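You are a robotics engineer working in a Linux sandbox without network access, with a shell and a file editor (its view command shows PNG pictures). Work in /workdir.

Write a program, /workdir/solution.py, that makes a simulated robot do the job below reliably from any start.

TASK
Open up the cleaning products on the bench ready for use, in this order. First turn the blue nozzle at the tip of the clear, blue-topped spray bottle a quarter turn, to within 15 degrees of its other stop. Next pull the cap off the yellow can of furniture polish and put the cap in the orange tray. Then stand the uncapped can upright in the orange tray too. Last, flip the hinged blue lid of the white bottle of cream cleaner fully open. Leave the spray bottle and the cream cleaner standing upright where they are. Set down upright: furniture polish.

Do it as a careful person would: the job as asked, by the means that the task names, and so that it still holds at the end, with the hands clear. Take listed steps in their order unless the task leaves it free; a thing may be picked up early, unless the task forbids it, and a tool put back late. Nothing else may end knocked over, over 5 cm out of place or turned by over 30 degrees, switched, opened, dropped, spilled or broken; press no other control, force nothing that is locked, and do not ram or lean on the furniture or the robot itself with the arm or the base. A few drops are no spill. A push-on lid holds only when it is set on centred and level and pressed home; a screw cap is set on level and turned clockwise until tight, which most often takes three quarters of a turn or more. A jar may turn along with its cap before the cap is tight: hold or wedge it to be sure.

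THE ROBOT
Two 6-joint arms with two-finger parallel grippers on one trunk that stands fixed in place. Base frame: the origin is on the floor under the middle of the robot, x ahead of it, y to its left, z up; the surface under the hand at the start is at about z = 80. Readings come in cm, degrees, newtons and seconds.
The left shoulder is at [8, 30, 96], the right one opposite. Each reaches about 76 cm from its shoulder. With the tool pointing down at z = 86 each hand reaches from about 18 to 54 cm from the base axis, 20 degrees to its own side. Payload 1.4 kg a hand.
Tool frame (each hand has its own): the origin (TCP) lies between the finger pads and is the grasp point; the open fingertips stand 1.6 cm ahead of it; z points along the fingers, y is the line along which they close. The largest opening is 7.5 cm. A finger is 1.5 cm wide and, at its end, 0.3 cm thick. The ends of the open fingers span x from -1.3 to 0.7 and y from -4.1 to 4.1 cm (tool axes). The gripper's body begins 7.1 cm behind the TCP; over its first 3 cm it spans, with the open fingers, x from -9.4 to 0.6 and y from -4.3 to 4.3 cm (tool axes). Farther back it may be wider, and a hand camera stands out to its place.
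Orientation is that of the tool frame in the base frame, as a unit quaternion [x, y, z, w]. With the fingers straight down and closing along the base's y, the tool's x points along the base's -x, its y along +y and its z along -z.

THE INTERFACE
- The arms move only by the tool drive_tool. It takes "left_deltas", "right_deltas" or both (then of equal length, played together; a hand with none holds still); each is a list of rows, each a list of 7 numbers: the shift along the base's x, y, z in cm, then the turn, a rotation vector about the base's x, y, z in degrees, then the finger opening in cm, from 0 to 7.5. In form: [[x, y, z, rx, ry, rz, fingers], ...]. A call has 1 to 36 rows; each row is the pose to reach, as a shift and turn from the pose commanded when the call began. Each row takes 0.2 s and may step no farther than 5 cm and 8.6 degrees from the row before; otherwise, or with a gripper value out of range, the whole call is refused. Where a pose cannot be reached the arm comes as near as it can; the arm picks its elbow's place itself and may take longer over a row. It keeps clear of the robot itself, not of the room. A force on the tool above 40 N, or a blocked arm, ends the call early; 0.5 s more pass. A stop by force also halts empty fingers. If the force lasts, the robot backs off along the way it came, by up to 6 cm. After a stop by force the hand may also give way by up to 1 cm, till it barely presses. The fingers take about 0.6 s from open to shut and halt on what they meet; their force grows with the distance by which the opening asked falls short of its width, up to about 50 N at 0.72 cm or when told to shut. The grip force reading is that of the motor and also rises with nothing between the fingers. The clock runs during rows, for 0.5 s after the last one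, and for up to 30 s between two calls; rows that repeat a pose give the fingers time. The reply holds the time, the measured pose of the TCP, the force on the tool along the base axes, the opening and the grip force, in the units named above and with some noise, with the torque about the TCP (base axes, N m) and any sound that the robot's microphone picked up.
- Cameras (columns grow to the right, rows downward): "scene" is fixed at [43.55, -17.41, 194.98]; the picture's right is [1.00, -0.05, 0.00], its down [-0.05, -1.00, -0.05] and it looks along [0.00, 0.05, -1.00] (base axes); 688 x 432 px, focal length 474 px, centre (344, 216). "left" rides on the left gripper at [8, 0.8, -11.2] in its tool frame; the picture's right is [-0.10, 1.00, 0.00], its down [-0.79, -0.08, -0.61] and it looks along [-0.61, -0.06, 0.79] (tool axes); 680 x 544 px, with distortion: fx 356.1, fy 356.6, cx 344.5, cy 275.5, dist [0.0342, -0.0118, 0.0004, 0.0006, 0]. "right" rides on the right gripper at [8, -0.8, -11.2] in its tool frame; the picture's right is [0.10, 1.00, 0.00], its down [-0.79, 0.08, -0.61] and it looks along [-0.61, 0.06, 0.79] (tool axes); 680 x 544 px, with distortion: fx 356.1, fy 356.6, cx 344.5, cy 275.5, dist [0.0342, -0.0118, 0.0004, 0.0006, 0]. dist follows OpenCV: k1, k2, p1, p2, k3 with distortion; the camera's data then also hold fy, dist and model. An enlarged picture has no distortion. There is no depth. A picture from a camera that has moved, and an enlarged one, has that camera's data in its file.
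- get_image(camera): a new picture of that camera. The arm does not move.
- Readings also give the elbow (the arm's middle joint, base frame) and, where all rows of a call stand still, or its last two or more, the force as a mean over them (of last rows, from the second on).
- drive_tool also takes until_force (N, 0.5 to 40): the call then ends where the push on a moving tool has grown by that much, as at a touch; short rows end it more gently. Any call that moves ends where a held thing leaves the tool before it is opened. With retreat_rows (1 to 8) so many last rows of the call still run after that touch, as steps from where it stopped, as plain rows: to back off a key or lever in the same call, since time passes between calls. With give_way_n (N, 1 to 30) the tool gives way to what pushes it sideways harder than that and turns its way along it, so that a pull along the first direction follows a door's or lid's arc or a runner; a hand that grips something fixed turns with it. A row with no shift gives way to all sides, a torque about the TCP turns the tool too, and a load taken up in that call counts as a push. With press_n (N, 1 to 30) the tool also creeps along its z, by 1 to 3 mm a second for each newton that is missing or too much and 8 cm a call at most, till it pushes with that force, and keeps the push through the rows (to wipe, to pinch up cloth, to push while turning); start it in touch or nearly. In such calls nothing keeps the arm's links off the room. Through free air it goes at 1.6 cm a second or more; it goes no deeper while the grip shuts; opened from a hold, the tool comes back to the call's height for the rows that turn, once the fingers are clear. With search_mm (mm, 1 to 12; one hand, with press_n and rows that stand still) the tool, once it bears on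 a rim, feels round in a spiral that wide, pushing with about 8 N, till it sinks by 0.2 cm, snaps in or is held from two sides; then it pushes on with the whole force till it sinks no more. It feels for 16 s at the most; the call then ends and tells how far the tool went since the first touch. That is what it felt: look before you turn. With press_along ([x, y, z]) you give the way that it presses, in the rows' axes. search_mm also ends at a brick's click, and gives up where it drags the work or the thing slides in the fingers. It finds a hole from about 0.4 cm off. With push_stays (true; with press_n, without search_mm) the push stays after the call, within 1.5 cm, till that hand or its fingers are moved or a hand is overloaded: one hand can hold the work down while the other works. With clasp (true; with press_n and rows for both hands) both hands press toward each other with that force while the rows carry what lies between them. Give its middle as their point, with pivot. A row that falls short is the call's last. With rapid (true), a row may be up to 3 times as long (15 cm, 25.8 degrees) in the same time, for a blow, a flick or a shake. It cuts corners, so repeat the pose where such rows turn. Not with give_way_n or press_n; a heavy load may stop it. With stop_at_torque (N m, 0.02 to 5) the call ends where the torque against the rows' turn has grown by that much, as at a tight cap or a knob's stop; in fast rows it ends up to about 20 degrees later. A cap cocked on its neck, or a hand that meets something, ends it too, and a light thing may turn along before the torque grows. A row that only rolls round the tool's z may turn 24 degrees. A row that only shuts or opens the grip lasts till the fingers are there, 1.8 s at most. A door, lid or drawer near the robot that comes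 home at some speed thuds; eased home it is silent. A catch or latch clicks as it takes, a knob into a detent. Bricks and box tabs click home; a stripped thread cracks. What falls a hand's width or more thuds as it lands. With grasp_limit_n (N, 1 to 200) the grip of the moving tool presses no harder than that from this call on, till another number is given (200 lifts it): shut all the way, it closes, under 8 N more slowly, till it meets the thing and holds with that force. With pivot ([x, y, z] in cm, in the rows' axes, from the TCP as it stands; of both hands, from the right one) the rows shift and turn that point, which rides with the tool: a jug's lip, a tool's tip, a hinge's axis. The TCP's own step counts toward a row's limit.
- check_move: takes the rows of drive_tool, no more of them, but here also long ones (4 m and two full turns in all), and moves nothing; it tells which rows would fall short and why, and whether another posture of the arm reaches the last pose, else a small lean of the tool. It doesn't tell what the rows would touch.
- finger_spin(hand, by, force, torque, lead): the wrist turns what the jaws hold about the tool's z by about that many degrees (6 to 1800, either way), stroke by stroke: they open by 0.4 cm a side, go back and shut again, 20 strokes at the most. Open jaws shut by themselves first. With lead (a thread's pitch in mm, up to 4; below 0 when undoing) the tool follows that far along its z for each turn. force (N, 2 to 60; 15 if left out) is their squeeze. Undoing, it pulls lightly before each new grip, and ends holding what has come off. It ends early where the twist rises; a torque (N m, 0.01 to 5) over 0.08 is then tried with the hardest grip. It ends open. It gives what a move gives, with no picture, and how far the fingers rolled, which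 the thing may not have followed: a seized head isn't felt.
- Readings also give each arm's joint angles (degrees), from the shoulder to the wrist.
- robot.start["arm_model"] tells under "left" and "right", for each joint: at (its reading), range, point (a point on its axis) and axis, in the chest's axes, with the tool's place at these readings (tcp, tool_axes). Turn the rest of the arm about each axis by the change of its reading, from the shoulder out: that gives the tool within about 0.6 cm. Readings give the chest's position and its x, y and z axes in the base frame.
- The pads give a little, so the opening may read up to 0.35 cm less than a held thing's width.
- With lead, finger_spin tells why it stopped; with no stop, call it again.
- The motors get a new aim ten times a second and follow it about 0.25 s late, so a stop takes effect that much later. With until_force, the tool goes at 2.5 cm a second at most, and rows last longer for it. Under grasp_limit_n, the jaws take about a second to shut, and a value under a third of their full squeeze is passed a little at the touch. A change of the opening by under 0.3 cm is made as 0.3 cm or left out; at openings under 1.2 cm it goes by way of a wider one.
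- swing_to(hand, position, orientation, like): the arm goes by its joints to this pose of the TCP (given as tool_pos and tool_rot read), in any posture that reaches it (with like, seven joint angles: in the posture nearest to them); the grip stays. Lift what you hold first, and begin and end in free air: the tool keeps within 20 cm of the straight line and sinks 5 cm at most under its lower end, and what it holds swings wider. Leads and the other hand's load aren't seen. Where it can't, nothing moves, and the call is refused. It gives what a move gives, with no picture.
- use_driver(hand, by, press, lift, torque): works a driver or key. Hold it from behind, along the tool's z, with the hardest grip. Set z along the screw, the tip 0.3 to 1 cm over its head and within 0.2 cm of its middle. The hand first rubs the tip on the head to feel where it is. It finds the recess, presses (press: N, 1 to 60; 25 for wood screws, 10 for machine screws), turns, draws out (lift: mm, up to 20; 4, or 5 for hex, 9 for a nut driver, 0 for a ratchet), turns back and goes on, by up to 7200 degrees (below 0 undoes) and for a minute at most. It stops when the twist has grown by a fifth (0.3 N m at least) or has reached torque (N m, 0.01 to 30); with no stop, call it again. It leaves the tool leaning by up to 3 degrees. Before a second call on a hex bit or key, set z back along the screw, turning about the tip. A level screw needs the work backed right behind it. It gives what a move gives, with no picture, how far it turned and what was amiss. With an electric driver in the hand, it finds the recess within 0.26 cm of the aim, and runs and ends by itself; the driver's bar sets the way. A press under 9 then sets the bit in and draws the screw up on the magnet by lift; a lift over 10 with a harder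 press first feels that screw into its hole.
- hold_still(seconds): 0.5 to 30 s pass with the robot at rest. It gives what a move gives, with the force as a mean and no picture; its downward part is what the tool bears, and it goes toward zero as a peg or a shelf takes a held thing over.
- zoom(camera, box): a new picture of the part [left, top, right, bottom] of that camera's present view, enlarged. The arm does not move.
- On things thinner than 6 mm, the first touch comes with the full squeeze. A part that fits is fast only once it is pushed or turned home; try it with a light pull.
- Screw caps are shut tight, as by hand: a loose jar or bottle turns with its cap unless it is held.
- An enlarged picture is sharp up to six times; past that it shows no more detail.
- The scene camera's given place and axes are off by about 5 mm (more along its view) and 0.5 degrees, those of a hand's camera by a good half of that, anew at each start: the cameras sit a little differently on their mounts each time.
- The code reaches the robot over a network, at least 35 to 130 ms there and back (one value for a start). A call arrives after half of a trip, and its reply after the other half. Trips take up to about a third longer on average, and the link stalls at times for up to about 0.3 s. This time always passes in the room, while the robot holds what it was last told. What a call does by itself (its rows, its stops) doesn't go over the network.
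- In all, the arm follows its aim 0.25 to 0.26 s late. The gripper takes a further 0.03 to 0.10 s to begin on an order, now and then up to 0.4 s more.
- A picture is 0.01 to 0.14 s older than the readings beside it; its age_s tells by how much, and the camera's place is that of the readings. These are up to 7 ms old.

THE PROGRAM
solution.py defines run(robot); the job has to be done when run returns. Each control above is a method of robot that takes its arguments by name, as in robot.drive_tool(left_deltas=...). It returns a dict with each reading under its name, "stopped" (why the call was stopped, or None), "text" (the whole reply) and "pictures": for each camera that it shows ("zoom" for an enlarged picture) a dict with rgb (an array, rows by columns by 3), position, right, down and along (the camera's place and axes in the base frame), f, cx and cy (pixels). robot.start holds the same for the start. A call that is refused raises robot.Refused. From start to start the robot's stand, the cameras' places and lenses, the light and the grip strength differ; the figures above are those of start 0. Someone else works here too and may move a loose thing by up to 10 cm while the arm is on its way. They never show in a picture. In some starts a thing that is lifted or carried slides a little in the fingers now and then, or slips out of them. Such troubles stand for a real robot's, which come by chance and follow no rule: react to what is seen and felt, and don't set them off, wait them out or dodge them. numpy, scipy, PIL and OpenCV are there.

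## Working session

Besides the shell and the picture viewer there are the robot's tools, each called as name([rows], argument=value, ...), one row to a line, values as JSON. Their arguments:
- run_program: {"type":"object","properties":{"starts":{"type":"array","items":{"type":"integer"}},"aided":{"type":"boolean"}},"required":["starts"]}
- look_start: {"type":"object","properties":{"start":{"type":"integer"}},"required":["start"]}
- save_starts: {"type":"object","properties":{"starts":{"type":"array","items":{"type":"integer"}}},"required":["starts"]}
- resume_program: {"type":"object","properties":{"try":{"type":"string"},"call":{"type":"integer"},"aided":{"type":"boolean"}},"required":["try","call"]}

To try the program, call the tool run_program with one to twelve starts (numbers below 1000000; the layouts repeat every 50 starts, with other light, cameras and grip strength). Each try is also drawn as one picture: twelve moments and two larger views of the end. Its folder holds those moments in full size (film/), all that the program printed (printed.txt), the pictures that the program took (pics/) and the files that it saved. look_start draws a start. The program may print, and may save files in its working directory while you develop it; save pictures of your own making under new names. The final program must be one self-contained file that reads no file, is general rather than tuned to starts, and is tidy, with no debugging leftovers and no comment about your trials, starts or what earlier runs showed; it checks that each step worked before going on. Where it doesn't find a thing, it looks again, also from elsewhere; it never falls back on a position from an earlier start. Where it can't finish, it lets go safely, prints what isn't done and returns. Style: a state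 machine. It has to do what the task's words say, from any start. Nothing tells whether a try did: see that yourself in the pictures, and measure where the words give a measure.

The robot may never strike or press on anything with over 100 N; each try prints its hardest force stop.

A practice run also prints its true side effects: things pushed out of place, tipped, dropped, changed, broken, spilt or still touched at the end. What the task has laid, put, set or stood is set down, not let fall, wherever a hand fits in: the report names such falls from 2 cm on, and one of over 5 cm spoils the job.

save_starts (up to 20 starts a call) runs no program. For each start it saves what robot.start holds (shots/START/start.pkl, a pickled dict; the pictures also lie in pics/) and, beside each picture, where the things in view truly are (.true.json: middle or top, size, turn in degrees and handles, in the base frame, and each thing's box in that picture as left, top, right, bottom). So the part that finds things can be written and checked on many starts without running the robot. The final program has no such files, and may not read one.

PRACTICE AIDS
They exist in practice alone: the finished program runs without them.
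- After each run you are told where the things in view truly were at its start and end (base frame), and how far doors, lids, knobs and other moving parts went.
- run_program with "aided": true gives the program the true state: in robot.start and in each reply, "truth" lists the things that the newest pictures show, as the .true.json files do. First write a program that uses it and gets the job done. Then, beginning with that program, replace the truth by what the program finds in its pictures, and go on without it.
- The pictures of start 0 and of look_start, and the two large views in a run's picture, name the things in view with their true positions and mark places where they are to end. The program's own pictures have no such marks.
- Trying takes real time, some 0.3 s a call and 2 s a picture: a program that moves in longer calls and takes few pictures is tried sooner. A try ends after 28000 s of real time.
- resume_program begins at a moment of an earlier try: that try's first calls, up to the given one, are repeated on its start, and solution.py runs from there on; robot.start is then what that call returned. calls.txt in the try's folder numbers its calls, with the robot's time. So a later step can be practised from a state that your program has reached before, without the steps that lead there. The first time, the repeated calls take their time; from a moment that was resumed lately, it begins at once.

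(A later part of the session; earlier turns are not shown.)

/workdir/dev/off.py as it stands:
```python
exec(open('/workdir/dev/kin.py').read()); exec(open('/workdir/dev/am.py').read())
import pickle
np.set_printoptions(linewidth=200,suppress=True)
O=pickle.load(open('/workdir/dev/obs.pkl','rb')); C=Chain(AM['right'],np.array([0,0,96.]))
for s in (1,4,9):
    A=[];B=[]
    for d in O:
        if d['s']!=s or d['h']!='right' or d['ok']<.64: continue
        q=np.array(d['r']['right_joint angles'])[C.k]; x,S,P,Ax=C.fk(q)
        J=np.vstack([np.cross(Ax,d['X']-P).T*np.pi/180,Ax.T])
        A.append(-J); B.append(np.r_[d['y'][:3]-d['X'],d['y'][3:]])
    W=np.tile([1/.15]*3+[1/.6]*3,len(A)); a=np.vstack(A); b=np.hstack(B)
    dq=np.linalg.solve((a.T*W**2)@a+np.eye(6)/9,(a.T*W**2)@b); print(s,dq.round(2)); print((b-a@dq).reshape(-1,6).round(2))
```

run_program(starts=[200100,200201,200302,200403,200504,200609,200727,200831,200914,201022,201136,201247])

```text
start 200100: the program ran to its end; ended at 281 s after 220 calls; force stops 0; side effects: none; picture: runs/066_start200100/film.png
truly, at the start (base frame, cm): blue nozzle middle [60.0, -9.6, 106.4], turned to 0.0 degrees (shut 0.0, open 90.0); furniture polish can middle [47.0, 1.0, 89.7], turned -90.0 degrees; tray top [53.0, 20.0, 80.4], turned 0.0 degrees; cream cleaner flip lid middle [57.0, -39.0, 101.0], turned to -0.0 degrees (shut 0.0, open 150.0); plastic tray middle [53.0, 20.0, 82.6], turned 0.0 degrees; cream cleaner middle [57.0, -39.0, 90.3], turned -90.0 degrees; checked cloth middle [58.4, 21.0, 80.7], its own corners [[64.6, 27.7, 80.9], [64.2, 28.0, 81.0], [64.4, 26.2, 81.3], [63.9, 26.1, 81.3]], 26% lying open; blue-topped spray bottle middle [60.0, -15.0, 90.7], turned -90.0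 degrees; spray head middle [60.0, -14.8, 94.1], turned -90.0 degrees; lid middle [47.0, 1.0, 99.0], turned -90.0 degrees; blue trigger middle [60.0, -9.5, 102.8], turned to -0.0 degrees (shut 0.0, open 30.0); top drawer middle [64.0, 37.0, 68.6], slid to 0.0 (shut 0.0, open 47.5); second drawer middle [64.0, 37.0, 56.4], slid to 0.0 (shut 0.0, open 47.5); sponge middle [84.0, -31.0, 81.6]
truly, at the end (base frame, cm): blue nozzle middle [59.8, -9.5, 106.4], turned to 87.4 degrees (shut 0.0, open 90.0); furniture polish can middle [47.1, 16.3, 90.1], turned -75.0 degrees; cream cleaner flip lid middle [60.9, -39.0, 101.4], turned to 150.0 degrees (shut 0.0, open 150.0); cream cleaner middle [57.0, -39.0, 90.3], turned -89.0 degrees; lid middle [48.0, 24.1, 83.0], turned -117.0 degrees; spray head middle [59.9, -14.6, 94.1], turned -89.0 degrees; blue trigger middle [59.8, -9.4, 102.8], turned to -0.0 degrees (shut 0.0, open 30.0); blue-topped spray bottle middle [59.9, -14.9, 90.7], turned -89.0 degrees
truly, parts that move: blue nozzle turns from 0 (shut) to 90 (open) degrees: 0 at the start, 0 to 87.4 on the way, 87.4 at the end; cream cleaner flip lid turns from 0 (shut) to 150 (open) degrees: -0 at the start, -0 to 150 on the way, 150 at the end; blue trigger turns from 0 (shut) to 30 (open) degrees: -0 at the start, -0 to -0 on the way, -0 at the end; top drawer slides from 0 (shut) to 475 (open) mm: 0 at the start, 0 to 0 on the way, 0 at the end; second drawer slides from 0 (shut) to 475 (open) mm: 0 at the start, 0 to 0 on the way, 0 at the end; third drawer slides from 0 (shut) to 475 (open) mm: 0 at the start, 0 to 0 on the way, 0 at the end

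start 200201: the program ran to its end; ended at 37 s after 41 calls; force stops 0; side effects: none; picture: runs/066_start200201/film.png
truly, at the start (base frame, cm): blue nozzle middle [65.0, -9.6, 106.4], turned to 0.0 degrees (shut 0.0, open 90.0); furniture polish can middle [52.0, 1.0, 89.7], turned -90.0 degrees; tray top [58.0, 20.0, 80.4], turned 0.0 degrees; cream cleaner flip lid middle [62.0, -39.0, 101.0], turned to -0.0 degrees (shut 0.0, open 150.0); plastic tray middle [58.0, 20.0, 82.6], turned 0.0 degrees; cream cleaner middle [62.0, -39.0, 90.3], turned -90.0 degrees; checked cloth middle [63.4, 21.0, 80.7], its own corners [[69.6, 27.7, 80.9], [69.2, 28.0, 81.0], [69.4, 26.2, 81.3], [68.9, 26.1, 81.3]], 26% lying open; blue-topped spray bottle middle [65.0, -15.0, 90.7], turned -90.0 degrees; lid middle [52.0, 1.0, 99.0], turned -90.0 degrees; spray head middle [65.0, -14.8, 94.1], turned -90.0 degrees; blue trigger middle [65.0, -9.5, 102.8], turned to -0.0 degrees (shut 0.0, open 30.0); top drawer middle [69.0, 37.0, 68.6], slid to 0.0 (shut 0.0, open 47.5); second drawer middle [69.0, 37.0, 56.4], slid to 0.0 (shut 0.0, open 47.5)
truly, at the end (base frame, cm): blue nozzle middle [65.0, -9.6, 106.4], turned to 0.0 degrees (shut 0.0, open 90.0); furniture polish can middle [52.0, 1.0, 89.7], turned -90.0 degrees; tray top [58.0, 20.0, 80.4], turned 0.0 degrees; cream cleaner flip lid middle [62.0, -39.0, 101.0], turned to -0.0 degrees (shut 0.0, open 150.0); cream cleaner middle [62.0, -39.0, 90.3], turned -90.0 degrees; spray head middle [65.0, -14.8, 94.1], turned -90.0 degrees
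truly, parts that move: blue nozzle turns from 0 (shut) to 90 (open) degrees: 0 at the start, 0 to 0 on the way, 0 at the end; cream cleaner flip lid turns from 0 (shut) to 150 (open) degrees: -0 at the start, -0 to -0 on the way, -0 at the end; blue trigger turns from 0 (shut) to 30 (open) degrees: -0 at the start, -0 to -0 on the way, -0 at the end; top drawer slides from 0 (shut) to 475 (open) mm: 0 at the start, 0 to 0 on the way, 0 at the end; second drawer slides from 0 (shut) to 475 (open) mm: 0 at the start, 0 to 0 on the way, 0 at the end
Could not turn the spray bottle's nozzle: there is no place to watch the nozzle from.
Could not turn the spray bottle's nozzle: there is no place to watch the nozzle from.
Could not turn the spray bottle's nozzle: there is no place to watch the nozzle from.
Could not turn the spray bottle's nozzle: there is no place to watch the nozzle from.
Could not turn the spray bottle's nozzle: there is no place to watch the nozzle from.
Not done: turn the spray bottle's nozzle.
Not done: pull the cap off the can.
Not done: put the cap in the tray.
Not done: stand the can upright in the tray.
Not done: flip the cream cleaner's lid open.

start 200302: the program ran to its end; ended at 264 s after 205 calls; force stops 0; side effects: none; picture: runs/066_start200302/film.png
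truly, at the start (base frame, cm): blue nozzle middle [55.0, -4.6, 106.4], turned to 0.0 degrees (shut 0.0, open 90.0); furniture polish can middle [42.0, 6.0, 89.7], turned -90.0 degrees; tray top [48.0, 25.0, 80.4], turned 0.0 degrees; cream cleaner flip lid middle [52.0, -34.0, 101.0], turned to -0.0 degrees (shut 0.0, open 150.0); plastic tray middle [48.0, 25.0, 82.6], turned 0.0 degrees; cream cleaner middle [52.0, -34.0, 90.3], turned -90.0 degrees; checked cloth middle [53.4, 26.0, 80.7], its own corners [[59.6, 32.7, 80.9], [59.2, 33.0, 81.0], [59.4, 31.2, 81.3], [58.9, 31.1, 81.3]], 26% lying open; blue-topped spray bottle middle [55.0, -10.0, 90.7], turned -90.0 degrees; lid middle [42.0, 6.0, 99.0], turned -90.0 degrees; spray head middle [55.0, -9.8, 94.1], turned -90.0 degrees; blue trigger middle [55.0, -4.5, 102.8], turned to -0.0 degrees (shut 0.0, open 30.0); sponge middle [79.0, -26.0, 81.6]; nail brush middle [80.0, -39.0, 81.7], turned -20.0 degrees; measuring jug middle [82.5, 20.0, 87.2], turned 110.0 degrees
truly, at the end (base frame, cm): blue nozzle middle [54.9, -4.6, 106.4], turned to 87.2 degrees (shut 0.0, open 90.0); furniture polish can middle [43.3, 19.7, 90.1], turned -90.0 degrees; tray top [48.1, 25.0, 80.4], turned 0.0 degrees; cream cleaner flip lid middle [55.9, -34.0, 101.4], turned to 150.0 degrees (shut 0.0, open 150.0); cream cleaner middle [52.0, -34.0, 90.3], turned -90.0 degrees; lid middle [42.3, 27.5, 83.0], turned -61.0 degrees; spray head middle [55.0, -9.7, 94.1], turned -90.0 degrees; plastic tray middle [48.1, 25.0, 82.6], turned 0.0 degrees; blue trigger middle [54.9, -4.5, 102.8], turned to -0.0 degrees (shut 0.0, open 30.0); blue-topped spray bottle middle [55.0, -10.0, 90.7], turned -90.0 degrees; checked cloth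 middle [53.5, 26.0, 80.7], its own corners [[59.7, 32.7, 80.9], [59.3, 33.0, 81.0], [59.6, 31.2, 81.3], [59.1, 31.1, 81.3]], 26% lying open
truly, parts that move: blue nozzle turns from 0 (shut) to 90 (open) degrees: 0 at the start, 0 to 87.2 on the way, 87.2 at the end; cream cleaner flip lid turns from 0 (shut) to 150 (open) degrees: -0 at the start, -0 to 150 on the way, 150 at the end; blue trigger turns from 0 (shut) to 30 (open) degrees: -0 at the start, -0 to -0 on the way, -0 at the end; kitchen cleaner trigger turns from 0 (shut) to 20 (open) degrees: -0 at the start, -0 to -0 on the way, -0 at the end

start 200403: the program ran to its end; ended at 294 s after 228 calls; force stops 0; side effects: none; picture: runs/066_start200403/film.png
truly, at the start (base frame, cm): blue nozzle middle [65.0, -4.6, 106.4], turned to 0.0 degrees (shut 0.0, open 90.0); furniture polish can middle [52.0, 6.0, 89.7], turned -90.0 degrees; tray top [58.0, 25.0, 80.4], turned 0.0 degrees; cream cleaner flip lid middle [62.0, -34.0, 101.0], turned to -0.0 degrees (shut 0.0, open 150.0); plastic tray middle [58.0, 25.0, 82.6], turned 0.0 degrees; cream cleaner middle [62.0, -34.0, 90.3], turned -90.0 degrees; checked cloth middle [63.4, 26.0, 80.7], its own corners [[69.6, 32.7, 80.9], [69.2, 33.0, 81.0], [69.4, 31.2, 81.3], [68.9, 31.1, 81.3]], 26% lying open; lid middle [52.0, 6.0, 99.0], turned -90.0 degrees; blue-topped spray bottle middle [65.0, -10.0, 90.7], turned -90.0 degrees; spray head middle [65.0, -9.8, 94.1], turned -90.0 degrees; top drawer middle [69.0, 42.0, 68.6], slid to 0.0 (shut 0.0, open 47.5); blue trigger middle [65.0, -4.5, 102.8], turned to -0.0 degrees (shut 0.0, open 30.0)
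truly, at the end (base frame, cm): blue nozzle middle [65.2, -4.5, 106.4], turned to 88.3 degrees (shut 0.0, open 90.0); furniture polish can middle [52.2, 20.9, 90.1], turned -75.0 degrees; tray top [58.0, 25.0, 80.4], turned 0.0 degrees; cream cleaner flip lid middle [65.9, -33.9, 101.4], turned to 150.0 degrees (shut 0.0, open 150.0); cream cleaner middle [62.0, -34.0, 90.3], turned -90.0 degrees; lid middle [53.3, 28.8, 83.0], turned -120.0 degrees
truly, parts that move: blue nozzle turns from 0 (shut) to 90 (open) degrees: 0 at the start, 0 to 88.3 on the way, 88.3 at the end; cream cleaner flip lid turns from 0 (shut) to 150 (open) degrees: -0 at the start, -0 to 150 on the way, 150 at the end; top drawer slides from 0 (shut) to 475 (open) mm: 0 at the start, 0 to 0 on the way, 0 at the end; blue trigger turns from 0 (shut) to 30 (open) degrees: -0 at the start, -0 to -0 on the way, -0 at the end; second drawer slides from 0 (shut) to 475 (open) mm: 0 at the start, 0 to 0 on the way, 0 at the end; third drawer slides from 0 (shut) to 475 (open) mm: 0 at the start, 0 to 0 on the way, 0 at the end; kitchen cleaner trigger turns from 0 (shut) to 20 (open) degrees: -0 at the start, -0 to -0 on the way, -0 at the end

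start 200504: the program ran to its end; ended at 282 s after 232 calls; force stops 0; side effects: none; picture: runs/066_start200504/film.png
truly, at the start (base frame, cm): blue nozzle middle [60.0, -4.6, 106.4], turned to 0.0 degrees (shut 0.0, open 90.0); furniture polish can middle [47.0, 6.0, 89.7], turned -90.0 degrees; tray top [53.0, 25.0, 80.4], turned 0.0 degrees; cream cleaner flip lid middle [57.0, -34.0, 101.0], turned to -0.0 degrees (shut 0.0, open 150.0); plastic tray middle [53.0, 25.0, 82.6], turned 0.0 degrees; cream cleaner middle [57.0, -34.0, 90.3], turned -90.0 degrees; checked cloth middle [58.4, 26.0, 80.7], its own corners [[64.6, 32.7, 80.9], [64.2, 33.0, 81.0], [64.4, 31.2, 81.3], [63.9, 31.1, 81.3]], 26% lying open; lid middle [47.0, 6.0, 99.0], turned -90.0 degrees; blue-topped spray bottle middle [60.0, -10.0, 90.7], turned -90.0 degrees; spray head middle [60.0, -9.8, 94.1], turned -90.0 degrees; top drawer middle [64.0, 42.0, 68.6], slid to 0.0 (shut 0.0, open 47.5); second drawer middle [64.0, 42.0, 56.4], slid to 0.0 (shut 0.0, open 47.5)
truly, at the end (base frame, cm): blue nozzle middle [60.1, -4.5, 106.4], turned to 87.0 degrees (shut 0.0, open 90.0); furniture polish can middle [47.6, 20.9, 90.1], turned -75.0 degrees; tray top [53.0, 25.0, 80.4], turned 0.0 degrees; cream cleaner flip lid middle [61.0, -34.0, 101.4], turned to 150.0 degrees (shut 0.0, open 150.0); cream cleaner middle [57.0, -34.0, 90.3], turned -90.0 degrees; lid middle [48.6, 27.7, 83.0], turned -91.0 degrees; plastic tray middle [53.0, 25.0, 82.6], turned 0.0 degrees; spray head middle [60.0, -9.6, 94.1], turned -91.0 degrees
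truly, parts that move: blue nozzle turns from 0 (shut) to 90 (open) degrees: 0 at the start, 0 to 87 on the way, 87 at the end; cream cleaner flip lid turns from 0 (shut) to 150 (open) degrees: -0 at the start, -0 to 150 on the way, 150 at the end; top drawer slides from 0 (shut) to 475 (open) mm: 0 at the start, 0 to 0 on the way, 0 at the end; second drawer slides from 0 (shut) to 475 (open) mm: 0 at the start, 0 to 0 on the way, 0 at the end; blue trigger turns from 0 (shut) to 30 (open) degrees: -0 at the start, -0 to -0 on the way, -0 at the end

start 200609: the program ran to its end; ended at 282 s after 217 calls; force stops 0; side effects: none; picture: runs/066_start200609/film.png
truly, at the start (base frame, cm): blue nozzle middle [55.0, 0.4, 106.4], turned to 0.0 degrees (shut 0.0, open 90.0); furniture polish can middle [42.0, 11.0, 89.7], turned -90.0 degrees; tray top [48.0, 30.0, 80.4], turned 0.0 degrees; cream cleaner flip lid middle [52.0, -29.0, 101.0], turned to -0.0 degrees (shut 0.0, open 150.0); plastic tray middle [48.0, 30.0, 82.6], turned 0.0 degrees; checked cloth middle [53.4, 31.0, 80.7], its own corners [[59.6, 37.7, 80.9], [59.2, 38.0, 81.0], [59.4, 36.2, 81.3], [58.9, 36.1, 81.3]], 26% lying open; cream cleaner middle [52.0, -29.0, 90.3], turned -90.0 degrees; lid middle [42.0, 11.0, 99.0], turned -90.0 degrees; blue-topped spray bottle middle [55.0, -5.0, 90.7], turned -90.0 degrees; blue trigger middle [55.0, 0.5, 102.8], turned to -0.0 degrees (shut 0.0, open 30.0); spray head middle [55.0, -4.8, 94.1], turned -90.0 degrees; measuring jug middle [82.5, 25.0, 87.2], turned 110.0 degrees
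truly, at the end (base frame, cm): blue nozzle middle [55.0, 0.4, 106.4], turned to 88.7 degrees (shut 0.0, open 90.0); furniture polish can middle [42.7, 26.2, 90.1], turned -90.0 degrees; tray top [48.4, 30.0, 80.4], turned 0.0 degrees; cream cleaner flip lid middle [56.0, -29.0, 101.4], turned to 150.0 degrees (shut 0.0, open 150.0); cream cleaner middle [52.0, -29.0, 90.3], turned -89.0 degrees; lid middle [42.4, 33.0, 83.0], turned -61.0 degrees; plastic tray middle [48.4, 30.0, 82.6], turned 0.0 degrees; checked cloth middle [53.8, 31.0, 80.7], its own corners [[60.0, 37.7, 80.9], [59.7, 37.9, 81.0], [59.9, 36.2, 81.3], [59.4, 36.0, 81.3]], 26% lying open; spray head middle [55.0, -4.7, 94.1], turned -89.0 degrees
truly, parts that move: blue nozzle turns from 0 (shut) to 90 (open) degrees: 0 at the start, 0 to 88.7 on the way, 88.7 at the end; cream cleaner flip lid turns from 0 (shut) to 150 (open) degrees: -0 at the start, -0 to 150 on the way, 150 at the end; blue trigger turns from 0 (shut) to 30 (open) degrees: -0 at the start, -0 to -0 on the way, -0 at the end; kitchen cleaner trigger turns from 0 (shut) to 20 (open) degrees: -0 at the start, -0 to -0 on the way, -0 at the end

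start 200727: the program ran to its end; ended at 284 s after 232 calls; force stops 0; side effects: none; picture: runs/066_start200727/film.png
truly, at the start (base frame, cm): blue nozzle middle [65.0, 0.4, 106.4], turned to 0.0 degrees (shut 0.0, open 90.0); furniture polish can middle [52.0, 11.0, 89.7], turned -90.0 degrees; tray top [58.0, 30.0, 80.4], turned 0.0 degrees; cream cleaner flip lid middle [62.0, -29.0, 101.0], turned to -0.0 degrees (shut 0.0, open 150.0); plastic tray middle [58.0, 30.0, 82.6], turned 0.0 degrees; cream cleaner middle [62.0, -29.0, 90.3], turned -90.0 degrees; checked cloth middle [63.4, 31.0, 80.7], its own corners [[69.6, 37.7, 80.9], [69.2, 38.0, 81.0], [69.4, 36.2, 81.3], [68.9, 36.1, 81.3]], 26% lying open; lid middle [52.0, 11.0, 99.0], turned -90.0 degrees; blue-topped spray bottle middle [65.0, -5.0, 90.7], turned -90.0 degrees; top drawer middle [69.0, 47.0, 68.6], slid to 0.0 (shut 0.0, open 47.5); spray head middle [65.0, -4.8, 94.1], turned -90.0 degrees; blue trigger middle [65.0, 0.5, 102.8], turned to -0.0 degrees (shut 0.0, open 30.0)
truly, at the end (base frame, cm): blue nozzle middle [65.1, 0.5, 106.4], turned to 86.6 degrees (shut 0.0, open 90.0); furniture polish can middle [52.2, 25.3, 90.1], turned -78.0 degrees; tray top [58.0, 30.0, 80.4], turned 0.0 degrees; cream cleaner flip lid middle [65.9, -29.0, 101.4], turned to 150.0 degrees (shut 0.0, open 150.0); lid middle [53.1, 34.0, 83.0], turned -105.0 degrees; cream cleaner middle [62.0, -29.0, 90.3], turned -91.0 degrees; plastic tray middle [58.0, 30.0, 82.6], turned 0.0 degrees
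truly, parts that move: blue nozzle turns from 0 (shut) to 90 (open) degrees: 0 at the start, 0 to 86.6 on the way, 86.6 at the end; cream cleaner flip lid turns from 0 (shut) to 150 (open) degrees: -0 at the start, -0 to 150 on the way, 150 at the end; top drawer slides from 0 (shut) to 475 (open) mm: 0 at the start, 0 to 0 on the way, 0 at the end; blue trigger turns from 0 (shut) to 30 (open) degrees: -0 at the start, -0 to -0 on the way, -0 at the end; second drawer slides from 0 (shut) to 475 (open) mm: 0 at the start, 0 to 0 on the way, 0 at the end; third drawer slides from 0 (shut) to 475 (open) mm: 0 at the start, 0 to 0 on the way, 0 at the end; kitchen cleaner trigger turns from 0 (shut) to 20 (open) degrees: -0 at the start, -0 to -0 on the way, -0 at the end

start 200831: the program ran to its end; ended at 383 s after 303 calls; force stops 0; side effects: none; picture: runs/066_start200831/film.png
truly, at the start (base frame, cm): blue nozzle middle [65.0, 0.4, 106.4], turned to 0.0 degrees (shut 0.0, open 90.0); furniture polish can middle [52.0, 11.0, 89.7], turned -90.0 degrees; tray top [58.0, 30.0, 80.4], turned 0.0 degrees; cream cleaner flip lid middle [62.0, -29.0, 101.0], turned to -0.0 degrees (shut 0.0, open 150.0); plastic tray middle [58.0, 30.0, 82.6], turned 0.0 degrees; cream cleaner middle [62.0, -29.0, 90.3], turned -90.0 degrees; lid middle [52.0, 11.0, 99.0], turned -90.0 degrees; checked cloth middle [63.4, 31.0, 80.7], its own corners [[69.6, 37.7, 80.9], [69.2, 38.0, 81.0], [69.4, 36.2, 81.3], [68.9, 36.1, 81.3]], 26% lying open; blue-topped spray bottle middle [65.0, -5.0, 90.7], turned -90.0 degrees; top drawer middle [69.0, 47.0, 68.6], slid to 0.0 (shut 0.0, open 47.5); spray head middle [65.0, -4.8, 94.1], turned -90.0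 degrees
truly, at the end (base frame, cm): blue nozzle middle [65.2, 0.5, 106.4], turned to 88.3 degrees (shut 0.0, open 90.0); furniture polish can middle [52.5, 25.7, 90.1], turned -93.0 degrees; tray top [58.0, 30.0, 80.4], turned 0.0 degrees; cream cleaner flip lid middle [65.8, -29.2, 101.4], turned to 150.0 degrees (shut 0.0, open 150.0); lid middle [53.7, 33.8, 83.0], turned -105.0 degrees; cream cleaner middle [61.9, -28.8, 90.3], turned -95.0 degrees; plastic tray middle [58.0, 30.0, 82.6], turned 0.0 degrees
truly, parts that move: blue nozzle turns from 0 (shut) to 90 (open) degrees: 0 at the start, 0 to 88.3 on the way, 88.3 at the end; cream cleaner flip lid turns from 0 (shut) to 150 (open) degrees: -0 at the start, -0 to 150 on the way, 150 at the end; top drawer slides from 0 (shut) to 475 (open) mm: 0 at the start, 0 to 0 on the way, 0 at the end; blue trigger turns from 0 (shut) to 30 (open) degrees: -0 at the start, -0 to -0 on the way, -0 at the end; second drawer slides from 0 (shut) to 475 (open) mm: 0 at the start, 0 to 0 on the way, 0 at the end; third drawer slides from 0 (shut) to 475 (open) mm: 0 at the start, 0 to 0 on the way, 0 at the end
Could not stand the can upright in the tray: the can has slid down in the fingers.

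start 200914: the program ran to its end; ended at 270 s after 211 calls; force stops 0; side effects: none; picture: runs/066_start200914/film.png
truly, at the start (base frame, cm): blue nozzle middle [55.0, 0.4, 106.4], turned to 0.0 degrees (shut 0.0, open 90.0); furniture polish can middle [42.0, 11.0, 89.7], turned -90.0 degrees; tray top [48.0, 30.0, 80.4], turned 0.0 degrees; cream cleaner flip lid middle [52.0, -29.0, 101.0], turned to -0.0 degrees (shut 0.0, open 150.0); plastic tray middle [48.0, 30.0, 82.6], turned 0.0 degrees; checked cloth middle [53.4, 31.0, 80.7], its own corners [[59.6, 37.7, 80.9], [59.2, 38.0, 81.0], [59.4, 36.2, 81.3], [58.9, 36.1, 81.3]], 26% lying open; cream cleaner middle [52.0, -29.0, 90.3], turned -90.0 degrees; lid middle [42.0, 11.0, 99.0], turned -90.0 degrees; blue-topped spray bottle middle [55.0, -5.0, 90.7], turned -90.0 degrees; blue trigger middle [55.0, 0.5, 102.8], turned to -0.0 degrees (shut 0.0, open 30.0); spray head middle [55.0, -4.8, 94.1], turned -90.0 degrees; second drawer middle [59.0, 47.0, 56.4], slid to 0.0 (shut 0.0, open 47.5); measuring jug middle [82.5, 25.0, 87.2], turned 110.0 degrees
truly, at the end (base frame, cm): blue nozzle middle [55.2, 0.5, 106.4], turned to 88.7 degrees (shut 0.0, open 90.0); furniture polish can middle [41.3, 26.2, 90.1], turned -90.0 degrees; tray top [48.0, 30.0, 80.4], turned 0.0 degrees; cream cleaner flip lid middle [56.0, -29.0, 101.4], turned to 150.0 degrees (shut 0.0, open 150.0); cream cleaner middle [52.0, -29.0, 90.3], turned -90.0 degrees; lid middle [42.5, 32.8, 83.0], turned -76.0 degrees; plastic tray middle [48.0, 30.0, 82.6], turned 0.0 degrees; checked cloth middle [53.4, 31.0, 80.7], its own corners [[59.6, 37.7, 80.9], [59.2, 38.0, 81.0], [59.4, 36.2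, 81.3], [58.9, 36.1, 81.3]], 26% lying open; spray head middle [55.1, -4.6, 94.1], turned -91.0 degrees
truly, parts that move: blue nozzle turns from 0 (shut) to 90 (open) degrees: 0 at the start, 0 to 88.7 on the way, 88.7 at the end; cream cleaner flip lid turns from 0 (shut) to 150 (open) degrees: -0 at the start, -0 to 150 on the way, 150 at the end; blue trigger turns from 0 (shut) to 30 (open) degrees: -0 at the start, -0 to -0 on the way, -0 at the end; second drawer slides from 0 (shut) to 475 (open) mm: 0 at the start, 0 to 0 on the way, 0 at the end

start 201022: the program ran to its end; ended at 278 s after 220 calls; force stops 0; side effects: none; picture: runs/066_start201022/film.png
truly, at the start (base frame, cm): blue nozzle middle [55.0, -4.6, 106.4], turned to 0.0 degrees (shut 0.0, open 90.0); furniture polish can middle [42.0, 6.0, 89.7], turned -90.0 degrees; tray top [48.0, 25.0, 80.4], turned 0.0 degrees; cream cleaner flip lid middle [52.0, -34.0, 101.0], turned to -0.0 degrees (shut 0.0, open 150.0); plastic tray middle [48.0, 25.0, 82.6], turned 0.0 degrees; cream cleaner middle [52.0, -34.0, 90.3], turned -90.0 degrees; checked cloth middle [53.4, 26.0, 80.7], its own corners [[59.6, 32.7, 80.9], [59.2, 33.0, 81.0], [59.4, 31.2, 81.3], [58.9, 31.1, 81.3]], 26% lying open; blue-topped spray bottle middle [55.0, -10.0, 90.7], turned -90.0 degrees; lid middle [42.0, 6.0, 99.0], turned -90.0 degrees; spray head middle [55.0, -9.8, 94.1], turned -90.0 degrees; blue trigger middle [55.0, -4.5, 102.8], turned to -0.0 degrees (shut 0.0, open 30.0); sponge middle [79.0, -26.0, 81.6]; nail brush middle [80.0, -39.0, 81.7], turned -20.0 degrees; measuring jug middle [82.5, 20.0, 87.2], turned 110.0 degrees
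truly, at the end (base frame, cm): blue nozzle middle [55.5, -4.4, 106.4], turned to 90.0 degrees (shut 0.0, open 90.0); furniture polish can middle [42.4, 21.1, 90.1], turned -90.0 degrees; tray top [48.0, 25.0, 80.4], turned 0.0 degrees; cream cleaner flip lid middle [55.9, -34.1, 101.4], turned to 150.0 degrees (shut 0.0, open 150.0); cream cleaner middle [52.0, -34.0, 90.3], turned -91.0 degrees; lid middle [42.9, 27.8, 83.0], turned -60.0 degrees; plastic tray middle [48.0, 25.0, 82.6], turned 0.0 degrees; spray head middle [55.1, -9.5, 94.1], turned -94.0 degrees; checked cloth middle [53.4, 26.0, 80.7], its own corners [[59.6, 32.7, 80.9], [59.2, 33.0, 81.0], [59.4, 31.2, 81.3], [58.9, 31.1, 81.3]], 26% lying open; blue-topped spray bottle middle [55.1, -9.8, 90.7], turned -94.0 degrees
truly, parts that move: blue nozzle turns from 0 (shut) to 90 (open) degrees: 0 at the start, 0 to 90 on the way, 90 at the end; cream cleaner flip lid turns from 0 (shut) to 150 (open) degrees: -0 at the start, -0 to 150 on the way, 150 at the end; blue trigger turns from 0 (shut) to 30 (open) degrees: -0 at the start, -0 to -0 on the way, -0 at the end; kitchen cleaner trigger turns from 0 (shut) to 20 (open) degrees: -0 at the start, -0 to -0 on the way, -0 at the end

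start 201136: the program ran to its end; ended at 288 s after 215 calls; force stops 0; side effects: none; picture: runs/066_start201136/film.png
truly, at the start (base frame, cm): blue nozzle middle [60.0, -4.6, 106.4], turned to 0.0 degrees (shut 0.0, open 90.0); furniture polish can middle [47.0, 6.0, 89.7], turned -90.0 degrees; tray top [53.0, 25.0, 80.4], turned 0.0 degrees; cream cleaner flip lid middle [57.0, -34.0, 101.0], turned to -0.0 degrees (shut 0.0, open 150.0); plastic tray middle [53.0, 25.0, 82.6], turned 0.0 degrees; cream cleaner middle [57.0, -34.0, 90.3], turned -90.0 degrees; checked cloth middle [58.4, 26.0, 80.7], its own corners [[64.6, 32.7, 80.9], [64.2, 33.0, 81.0], [64.4, 31.2, 81.3], [63.9, 31.1, 81.3]], 26% lying open; lid middle [47.0, 6.0, 99.0], turned -90.0 degrees; blue-topped spray bottle middle [60.0, -10.0, 90.7], turned -90.0 degrees; spray head middle [60.0, -9.8, 94.1], turned -90.0 degrees; blue trigger middle [60.0, -4.5, 102.8], turned to -0.0 degrees (shut 0.0, open 30.0); second drawer middle [64.0, 42.0, 56.4], slid to 0.0 (shut 0.0, open 47.5); sponge middle [84.0, -26.0, 81.6]
truly, at the end (base frame, cm): blue nozzle middle [60.5, -4.3, 106.4], turned to 87.2 degrees (shut 0.0, open 90.0); furniture polish can middle [47.3, 21.4, 90.1], turned -89.0 degrees; tray top [53.0, 25.0, 80.4], turned 0.0 degrees; cream cleaner flip lid middle [61.0, -34.0, 101.4], turned to 150.0 degrees (shut 0.0, open 150.0); cream cleaner middle [57.0, -34.0, 90.3], turned -90.0 degrees; lid middle [49.0, 28.7, 83.0], turned -120.0 degrees; plastic tray middle [53.0, 25.0, 82.6], turned 0.0 degrees; spray head middle [60.1, -9.4, 94.1], turned -95.0 degrees
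truly, parts that move: blue nozzle turns from 0 (shut) to 90 (open) degrees: 0 at the start, 0 to 87.2 on the way, 87.2 at the end; cream cleaner flip lid turns from 0 (shut) to 150 (open) degrees: -0 at the start, -0 to 150 on the way, 150 at the end; blue trigger turns from 0 (shut) to 30 (open) degrees: -0 at the start, -0 to -0 on the way, -0 at the end; second drawer slides from 0 (shut) to 475 (open) mm: 0 at the start, 0 to 0 on the way, 0 at the end; third drawer slides from 0 (shut) to 475 (open) mm: 0 at the start, 0 to 0 on the way, 0 at the end; kitchen cleaner trigger turns from 0 (shut) to 20 (open) degrees: -0 at the start, -0 to -0 on the way, -0 at the end

start 201247: the program ran to its end; ended at 273 s after 212 calls; force stops 0; side effects: none; picture: runs/066_start201247/film.png
truly, at the start (base frame, cm): blue nozzle middle [55.0, 0.4, 106.4], turned to 0.0 degrees (shut 0.0, open 90.0); furniture polish can middle [42.0, 11.0, 89.7], turned -90.0 degrees; tray top [48.0, 30.0, 80.4], turned 0.0 degrees; cream cleaner flip lid middle [52.0, -29.0, 101.0], turned to -0.0 degrees (shut 0.0, open 150.0); plastic tray middle [48.0, 30.0, 82.6], turned 0.0 degrees; checked cloth middle [53.4, 31.0, 80.7], its own corners [[59.6, 37.7, 80.9], [59.2, 38.0, 81.0], [59.4, 36.2, 81.3], [58.9, 36.1, 81.3]], 26% lying open; cream cleaner middle [52.0, -29.0, 90.3], turned -90.0 degrees; lid middle [42.0, 11.0, 99.0], turned -90.0 degrees; blue-topped spray bottle middle [55.0, -5.0, 90.7], turned -90.0 degrees; blue trigger middle [55.0, 0.5, 102.8], turned to -0.0 degrees (shut 0.0, open 30.0); spray head middle [55.0, -4.8, 94.1], turned -90.0 degrees; second drawer middle [59.0, 47.0, 56.4], slid to 0.0 (shut 0.0, open 47.5); measuring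 jug middle [82.5, 25.0, 87.2], turned 110.0 degrees
truly, at the end (base frame, cm): blue nozzle middle [55.1, 0.5, 106.4], turned to 88.2 degrees (shut 0.0, open 90.0); furniture polish can middle [42.9, 26.4, 90.1], turned -89.0 degrees; tray top [48.0, 30.0, 80.4], turned 0.0 degrees; cream cleaner flip lid middle [55.8, -28.9, 101.4], turned to 150.0 degrees (shut 0.0, open 150.0); cream cleaner middle [51.9, -29.0, 90.3], turned -89.0 degrees; lid middle [43.5, 33.8, 83.0], turned -119.0 degrees; plastic tray middle [48.0, 30.0, 82.6], turned 0.0 degrees; checked cloth middle [53.4, 31.0, 80.7], its own corners [[59.6, 37.7, 80.9], [59.2, 38.0, 81.0], [59.4, 36.2, 81.3], [58.9, 36.1, 81.3]], 26% lying open; spray head middle [55.0, -4.6, 94.1], turned -91.0 degrees
truly, parts that move: blue nozzle turns from 0 (shut) to 90 (open) degrees: 0 at the start, 0 to 88.2 on the way, 88.2 at the end; cream cleaner flip lid turns from 0 (shut) to 150 (open) degrees: -0 at the start, -0 to 150 on the way, 150 at the end; blue trigger turns from 0 (shut) to 30 (open) degrees: -0 at the start, -0 to -0 on the way, -0 at the end; second drawer slides from 0 (shut) to 475 (open) mm: 0 at the start, 0 to 0 on the way, 0 at the end; third drawer slides from 0 (shut) to 475 (open) mm: 0 at the start, 0 to 0 on the way, 0 at the end; kitchen cleaner trigger turns from 0 (shut) to 20 (open) degrees: -0 at the start, -0 to -0 on the way, -0 at the end
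```

```bash
cd /workdir/src; ls; grep -n "def watch" -A70 f_job.py | head -150
```

```text
a_geo.py
b_vis.bak
b_vis.py
c_things.py
d_arm.py
e1.py
e10.py
e11.py
e12.py
e13.py
e14.py
e15.py
e16.py
e17.py
e18.py
e19.py
e2.py
e20.py
e21.py
e22.py
e23.py
e24.py
e25.py
e26.py
e27.py
e28.py
e29.py
e3.py
e4.py
e5.py
e6.py
e7.py
e8.py
e9.py
e_bench.py
e_bench_v1.py.bak
ed.py
f_job.py
f_job_before_rock.py
f_job_dbg.py
f_job_flick.py
f_job_v1.py.bak
g_main.py
mk.sh
off.py
old1
refit.py
t1.py
t10.py
t11.py
t12.py
t13.py
t14.py
t15.py
t16.py
t17.py
t18.py
t19.py
t2.py
t20.py
t21.py
t22.py
t23.py
t24.py
t25.py
t26.py
t27.py
t28.py
t29.py
t3.py
t30.py
t31.py
t32.py
t33.py
t34.py
t35.py
t36.py
t37.py
t38.py
t39.py
t4.py
t40.py
t41.py
t42.py
t43.py
t44.py
t45.py
t5.py
t6.py
t7.py
t8.py
t9.py
x0.py
x1.py
x2.py
x3.py
x4.py
x5.py
x6.py
z_dev.py
z_fault.py
z_lid1.py
z_lid2.py
z_lid3.py
z_lid4.py
z_lid5.py
z_lid6.py
z_more.py
z_noz1.py
z_pull.py
22:    def watch(self):
23-        """Bring the left camera in front of the nozzle."""
24-        spray, obstacles = self.spray, self.bench.obstacles(self.watcher)
25-
26-        def pose(aside, distance, pan):
27-            heading = spray.state[5] + aside
28-            axes = tool(heading + 180 + pan, 25)
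29-            return spray.place + turn([0, 0, heading]) @ [distance, 0, 1] - axes @ [8, 0, -11.2], axes
30-
31-        options = [(-abs(aside - 12) / 15 - abs(pan) / 30, pose(aside, distance, pan))
32-                   for aside, distance, pan in itertools.product(range(-18, 43, 10), (30, 26, 34), (0, 15, -15, 25))]
33-        choice = choose(options, lambda option: self.bench.rate(self.watcher, [option], obstacles, WIDE_OPEN), 4)
34-        if choice is None:
35-            raise Trouble('there is no place to watch the nozzle from')
36-        self.bench.travel(self.watcher, self.watcher.solve(*choice)[0])
37-
38-    def read(self):
39-        """Measure how far the nozzle has turned; its square shows that to within a quarter turn."""
40-        spray = self.spray
41-        self.bench.sight(self.watcher, spray)
42-        view = self.watcher.look(spray.place[None], 1.5)
43-        guesses = [np.r_[spray.state[:6], angle] for angle in range(0, 90, 15)]
44-        fits = [NOZZLE_ALONE.refine(view, guess, guess, [0.2, 0.2, 0.2, 0.1, 0.1, 0.5, 20]) for guess in guesses]
45-        angles, qualities = np.array([(state[6], quality) for state, quality, _ in fits]).T
46-        if qualities.max() < NOZZLE_ALONE.enough:
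47-            raise Trouble('the nozzle is not to be made out')
48-        seen = np.angle(np.exp(qualities / 0.03 + 4j * np.radians(angles)).sum(), deg=True) / 4
49-        self.angle += (seen - self.angle + 20) % 90 - 20
50-        spray.state[6] = self.angle
51-
52-    def plan(self):
53-        """The hand's skew and its first and last pitch for the next stroke.
54-
55-        The jaws hold well on the nozzle's flats and on its corners; in between they slip back toward the flats.
56-        """
57-        obstacles = self.bench.obstacles(self.arm, but=[self.spray])
58-        pitches, options = np.arange(-18, 55, 4), []
59-        rest = self.AIM - self.angle if self.angle > self.AIM - 52 else 44
60-        for skew in (15, 22, 8):
61-            runs = [[self.pose(pitch, skew, *offset) for offset in ((0.5, 0), (1.5, 2), (8, 2))] for pitch in pitches]
62-            rates = [self.bench.rate(self.arm, poses, obstacles, self.OPENING) for poses in runs]
63-            for low, high in itertools.combinations(range(len(pitches)), 2):
64-                first, worst = pitches[high], min(rates[low:high + 1])
65-                slip = np.interp((self.angle + first) % 90, (0, 15, 30, 38), (0, 15, 15, 0))
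66-                stroke = min(rest + slip, first - pitches[low])
67-                merit = (stroke - slip) / 4 + min(worst, 3)
68-                cost = slip / 5 + abs(skew - 15) / 20 + abs(first - stroke / 2 - 18) / 40
69-                if worst > 1.2:
70-                    options.append((merit - cost, skew, first, first - stroke))
71-        if not options:
72-            raise Trouble('there is no room to grip the nozzle')
73-        return max(options)[1:]
74-
75-    def stroke(self):
76-        bench, arm, spray = self.bench, self.arm, self.spray
77-        skew, first, last = self.plan()
78-        arm.grip(self.OPENING, rows=1)
79-        bench.travel(arm, arm.solve(*self.pose((first + last) / 2, skew, 11, 1))[0])
80-        bench.sight(arm, spray)
81-        skew, first, last = self.plan()
82-        for back in (8, 3.8):
83-            arm.settle(*self.pose(first, skew, back), within=0.3)
84-            bench.resight(arm, spray)
85-        arm.settle(*self.pose(first, skew), step=1)
86-        if not 0.9 < arm.grip(0, grasp_limit_n=40) < 1.9:
87-            raise Trouble('the fingers missed the nozzle')
88-        for part in np.array_split(np.linspace(first, last, 16)[1:], 3):
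89-            arm.follow([self.pose(pitch, skew) for pitch in part])
90-        arm.grip(self.OPENING, rows=5)
91-        aside, axes = self.pose(last, skew, 0.5, 2.6)
92-        arm.nudge(np.cross(axes[:, 2], np.cross(aside - arm.pose()[0], axes[:, 2])), rows=3)
```

```bash
cd /workdir/src; cat mk.sh; cat z_noz1.py; cat off.py; cat ed.py; cat z_dev.py
```

```text
#!/bin/sh
cd /workdir/src; cat a_geo.py b_vis.py c_things.py d_arm.py e_bench.py "$@" > ../solution.py; python3 -m pyflakes ../solution.py 2>/dev/null; python3 -m py_compile ../solution.py

# dev only: log the bottle through a stroke
def peek(label, arm, want=None):
    DEV['rig'].picture('left'); T = DEV['truth']
    n, h = T.get('blue nozzle', {}), T.get('spray head', {})
    print('PEEK', label, n.get('centre'), n.get('now'), h.get('yaw'), h.get('tilt'), None if want is None else (arm.pose()[0] - want[0]).round(1), arm.reading('gripper_width'))
def stroke(self):
    bench, arm, spray = self.bench, self.arm, self.spray
    skew, first, last = self.plan()
    arm.grip(3.0, rows=1)
    bench.travel(arm, arm.solve(*self.pose((first + last) / 2, skew, 11, 1))[0])
    bench.sight(arm, spray)
    skew, first, last = self.plan()
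    for back in (8, 3.8):
        arm.settle(*self.pose(first, skew, back), within=0.3)
        bench.resight(arm, spray)
    arm.settle(*self.pose(first, skew), step=1)
    if not 0.9 < arm.grip(0, grasp_limit_n=40) < 1.9:
        raise Trouble('the fingers missed the nozzle')
    for part in np.array_split(np.linspace(first, last, 16)[1:], 3):
        arm.follow([self.pose(pitch, skew) for pitch in part])
    peek('pitch %.0f-%.0f' % (first, last), arm, self.pose(part[-1], skew))
    arm.grip(3.0, rows=5)
    aside, axes = self.pose(last, skew, 0.5, 2.6)
    arm.nudge(np.cross(axes[:, 2], np.cross(aside - arm.pose()[0], axes[:, 2])), rows=3)
    peek('aside', arm, self.pose(last, skew, 0.5, 2.2))
    arm.line(*self.pose(max(last, 14), skew, 9, 2), step=1)
    spray.put(np.r_[spray.state[:6], self.angle + first - last], doubt=1.5)
Nozzle.stroke = stroke
Job.uncap = lambda self: State.END
import pickle,sys
for f in ('a_geo','b_vis','c_things','d_arm','e_bench','f_job'): exec(open(f'/workdir/src/{f}.py').read())
np.set_printoptions(suppress=True, linewidth=200)
class Fake:
    def __init__(s,n=0): s.start=pickle.load(open(f'/workdir/shots/{n}/start.pkl','rb'))
def world(dx,dy,n=0):
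    rig=Rig(Fake(n)); b=Bench(rig)
    for t,(x,y,yaw) in zip(b.things,((60,-9.6,90),(47,1,0),(57,-39,0),(53,20,0))): t.put(np.array([x+dx,y+dy,0,0,0,yaw,0.]))
    return rig,b
def sub(f,a,b):
    s=open(f).read(); assert a in s,(f,a); open(f,'w').write(s.replace(a,b))
def between(f,a,b,new):
    s=open(f).read(); i=s.index(a); j=s.index(b,i); open(f,'w').write(s[:i]+new+s[j:])

# dev only
import pickle, builtins
np.set_printoptions(suppress=True, linewidth=200)
DEV = dict(log=[], truth={}, fits=[])
_out = open('out.txt', 'w')
def print(*a):
    _out.write(' '.join(str(x) for x in a) + '\n'); _out.flush()
def _note(r):
    for t in r.get('truth', []): DEV['truth'][t['name']] = t
def tr(fresh=True):
    if 'rig' not in DEV: return
    rig = DEV['rig']
    if 'truth' not in rig.robot.start: return
    if fresh: rig.picture('scene')
    T = DEV['truth']
    old = DEV.get('shown', {}); DEV['shown'] = {n: str(T[n].get('centre')) + str(T[n].get('now')) for n in T}
    print('   T', *[f"{s}={T[n].get('centre')}/{T[n].get('now', T[n].get('tilt'))}" for s, n in (('noz', 'blue nozzle'), ('trig', 'blue trigger'), ('spr', 'blue-topped spray bottle'), ('can', 'furniture polish can'), ('cap', 'lid'), ('flip', 'cream cleaner flip lid'), ('cream', 'cream cleaner'), ('tray', 'plastic tray')) if n in T and s != 'trig' and DEV['shown'][n] != old.get(n)])
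def watch(arm, thing):
    arm.look(thing.place[None], 5); tr(False)
_pic = Rig.picture
def picture(self, camera, box=None):
    DEV['rig'] = self
    v = _pic(self, camera, box); _note(self.readings); DEV['n'] = DEV.get('n', 0) + 1; v.camera = camera; v.n = DEV['n']
    return v
Rig.picture = picture
_fit = Shape.fit
def fit(self, view, guesses, radius, spread, prior=None):
    outs = _fit(self, view, guesses, radius, spread, prior); out = outs[0]
    name = [k for k, v in globals().items() if v is self][0]
    k = len(DEV['fits'])
    DEV['fits'].append(dict(name=name, prior=prior, view=dict(view.__dict__, rgb=view.rgb.astype(np.float16)), guesses=guesses, radius=radius, spread=spread, out=out, truth=dict(DEV['truth'])))
    print(f'  fit{k}', name, view.camera, 'q %.2f' % out[1], out[0].round(2), *([] if prior is None else ['d', (out[0] - prior).round(2)]))
    im = view.rgb.clip(0, 255).astype(np.uint8); a, b, t, n = self.contour(view, out[0]); P = self.points(out[0])
    for u in view.pixel(P[a] + t * (P[b] - P[a])): cv2.circle(im, (int(u[0] * 16 - 8), int(u[1] * 16 - 8)), 16, (0, 255, 0), -1, cv2.LINE_AA, 4)
    cv2.imwrite(f'fit{k:02d}.jpg', im[..., ::-1])
    return outs
Shape.fit = fit
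_refine = NOZZLE_ALONE.refine
def refine(view, state, prior, spread):
    if state[6] == 0:
        tr(); DEV['fits'].append(dict(name='NOZZLE_ALONE', prior=prior, view=dict(view.__dict__, rgb=view.rgb.astype(np.float16)), spread=spread, truth=dict(DEV['truth'])))
    return _refine(view, state, prior, spread)
NOZZLE_ALONE.refine = refine
_cal = Arm.calibrate
def calibrate(self, thing, state, covariance):
    o = _cal(self, thing, state, covariance); print('     cal', self.offset.round(1), self.shift.round(1), '->', o.round(2)); return o
Arm.calibrate = calibrate
_settle = Arm.settle
def settle(self, position, axes, *a, **k):
    n = DEV.get('calls', 0); _settle(self, position, axes, *a, **k); print('  settle', DEV['calls'] - n, (self.pose()[0] - position).round(2))
Arm.settle = settle
def _wrap(cls, name, show, truth=False):
    f = getattr(cls, name)
    def g(self, *a, **k):
        r = f(self, *a, **k); print(' ', name, show(self, r, *a))
        if truth: tr()
        return r
    setattr(cls, name, g)
_wrap(Nozzle, 'read', lambda s, r: f"{s.angle:.1f}({DEV['truth'].get('blue nozzle', {}).get('now')})")
_wrap(Nozzle, 'plan', lambda s, r: np.round(r, 1))
_wrap(Polish, 'plan_pull', lambda s, r: [round(bearing(g[1][:, 2])) for g in r])
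_wrap(Polish, 'plan_landing', lambda s, r, *a: r)
_wrap(Polish, 'check_hold', lambda s, r, arm: arm.held.state.round(1), True)
_wrap(Polish, 'sinkage', lambda s, r, arm: round(r, 1))
_wrap(Polish, 'release', lambda s, r, arm: '', True)
_wrap(Lid, 'look', lambda s, r: round(r, 1), True)
_drive = Rig.drive
def drive(self, commands, **o):
    DEV['calls'] = DEV.get('calls', 0) + 1; DEV['rig'] = self
    try: _drive(self, commands, **o)
    finally:
        t = self.readings['text']
        for a in commands:
            L = np.linalg.norm(a.nominal.pose(a.command)[0] - a.read_pose()[0])
            if L > 2.9 and a.held: print('  LEAD', a.side, round(L, 2))
        for w in ('sound', 'heard', 'click', 'thud', 'short'):
            if self.readings['stopped']: print('  STOPPED', self.readings['stopped']); break
            if w in t: print('  SAID', [l for l in t.split('\n') if w in l]); break
Rig.drive = drive
_uncap = Polish.uncap
def uncap(self):
    DEV['pull'] = 0
    _uncap(self)
Polish.uncap = uncap
_drive2 = Rig.drive
def drive2(self, commands, **o):
    try: _drive2(self, commands, **o)
    finally:
        if len(commands) == 2:
            l, r = self.arms
            print('  PULL', DEV['pull'] + 4, 'dz %.2f' % (l.pose()[0][2] - r.pose()[0][2]), 'F', l.reading('contact_force'), r.reading('contact_force'), 'lead', [round(float(np.linalg.norm(a.nominal.pose(a.command)[0] - a.read_pose()[0])), 2) for a in (l, r)], 'M', l.reading('moment'), 'w', l.reading('gripper_width'), l.reading('grip_force')); DEV['pull'] += 1
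Rig.drive = drive2
def _state(name, label):
    f = getattr(Job, name)
    def g(self):
        print('STATE', label); tr(); return f(self)
    setattr(Job, name, g)
for _n, _l in dict(prepare='PREPARE', survey='SURVEY', turn_nozzle='NOZZLE', uncap='UNCAP', stow_cap='STOW_CAP', stow_can='STOW_CAN', flip_lid='LID', make_room='MAKE_ROOM', unload='UNLOAD', recover='RECOVER', give_up='GIVE_UP').items(): _state(_n, _l)
_align = Arm.align_camera
def align(self): _align(self); print('align', bool(self.mount.any()), self.mount.round(2))
Arm.align_camera = align
def save():
    pickle.dump(DEV['fits'], open('fits.pkl', 'wb'))
_run = run
def run(robot):
    try: _run(robot)
    except Exception:
        import traceback; print(traceback.format_exc())
    save()
```

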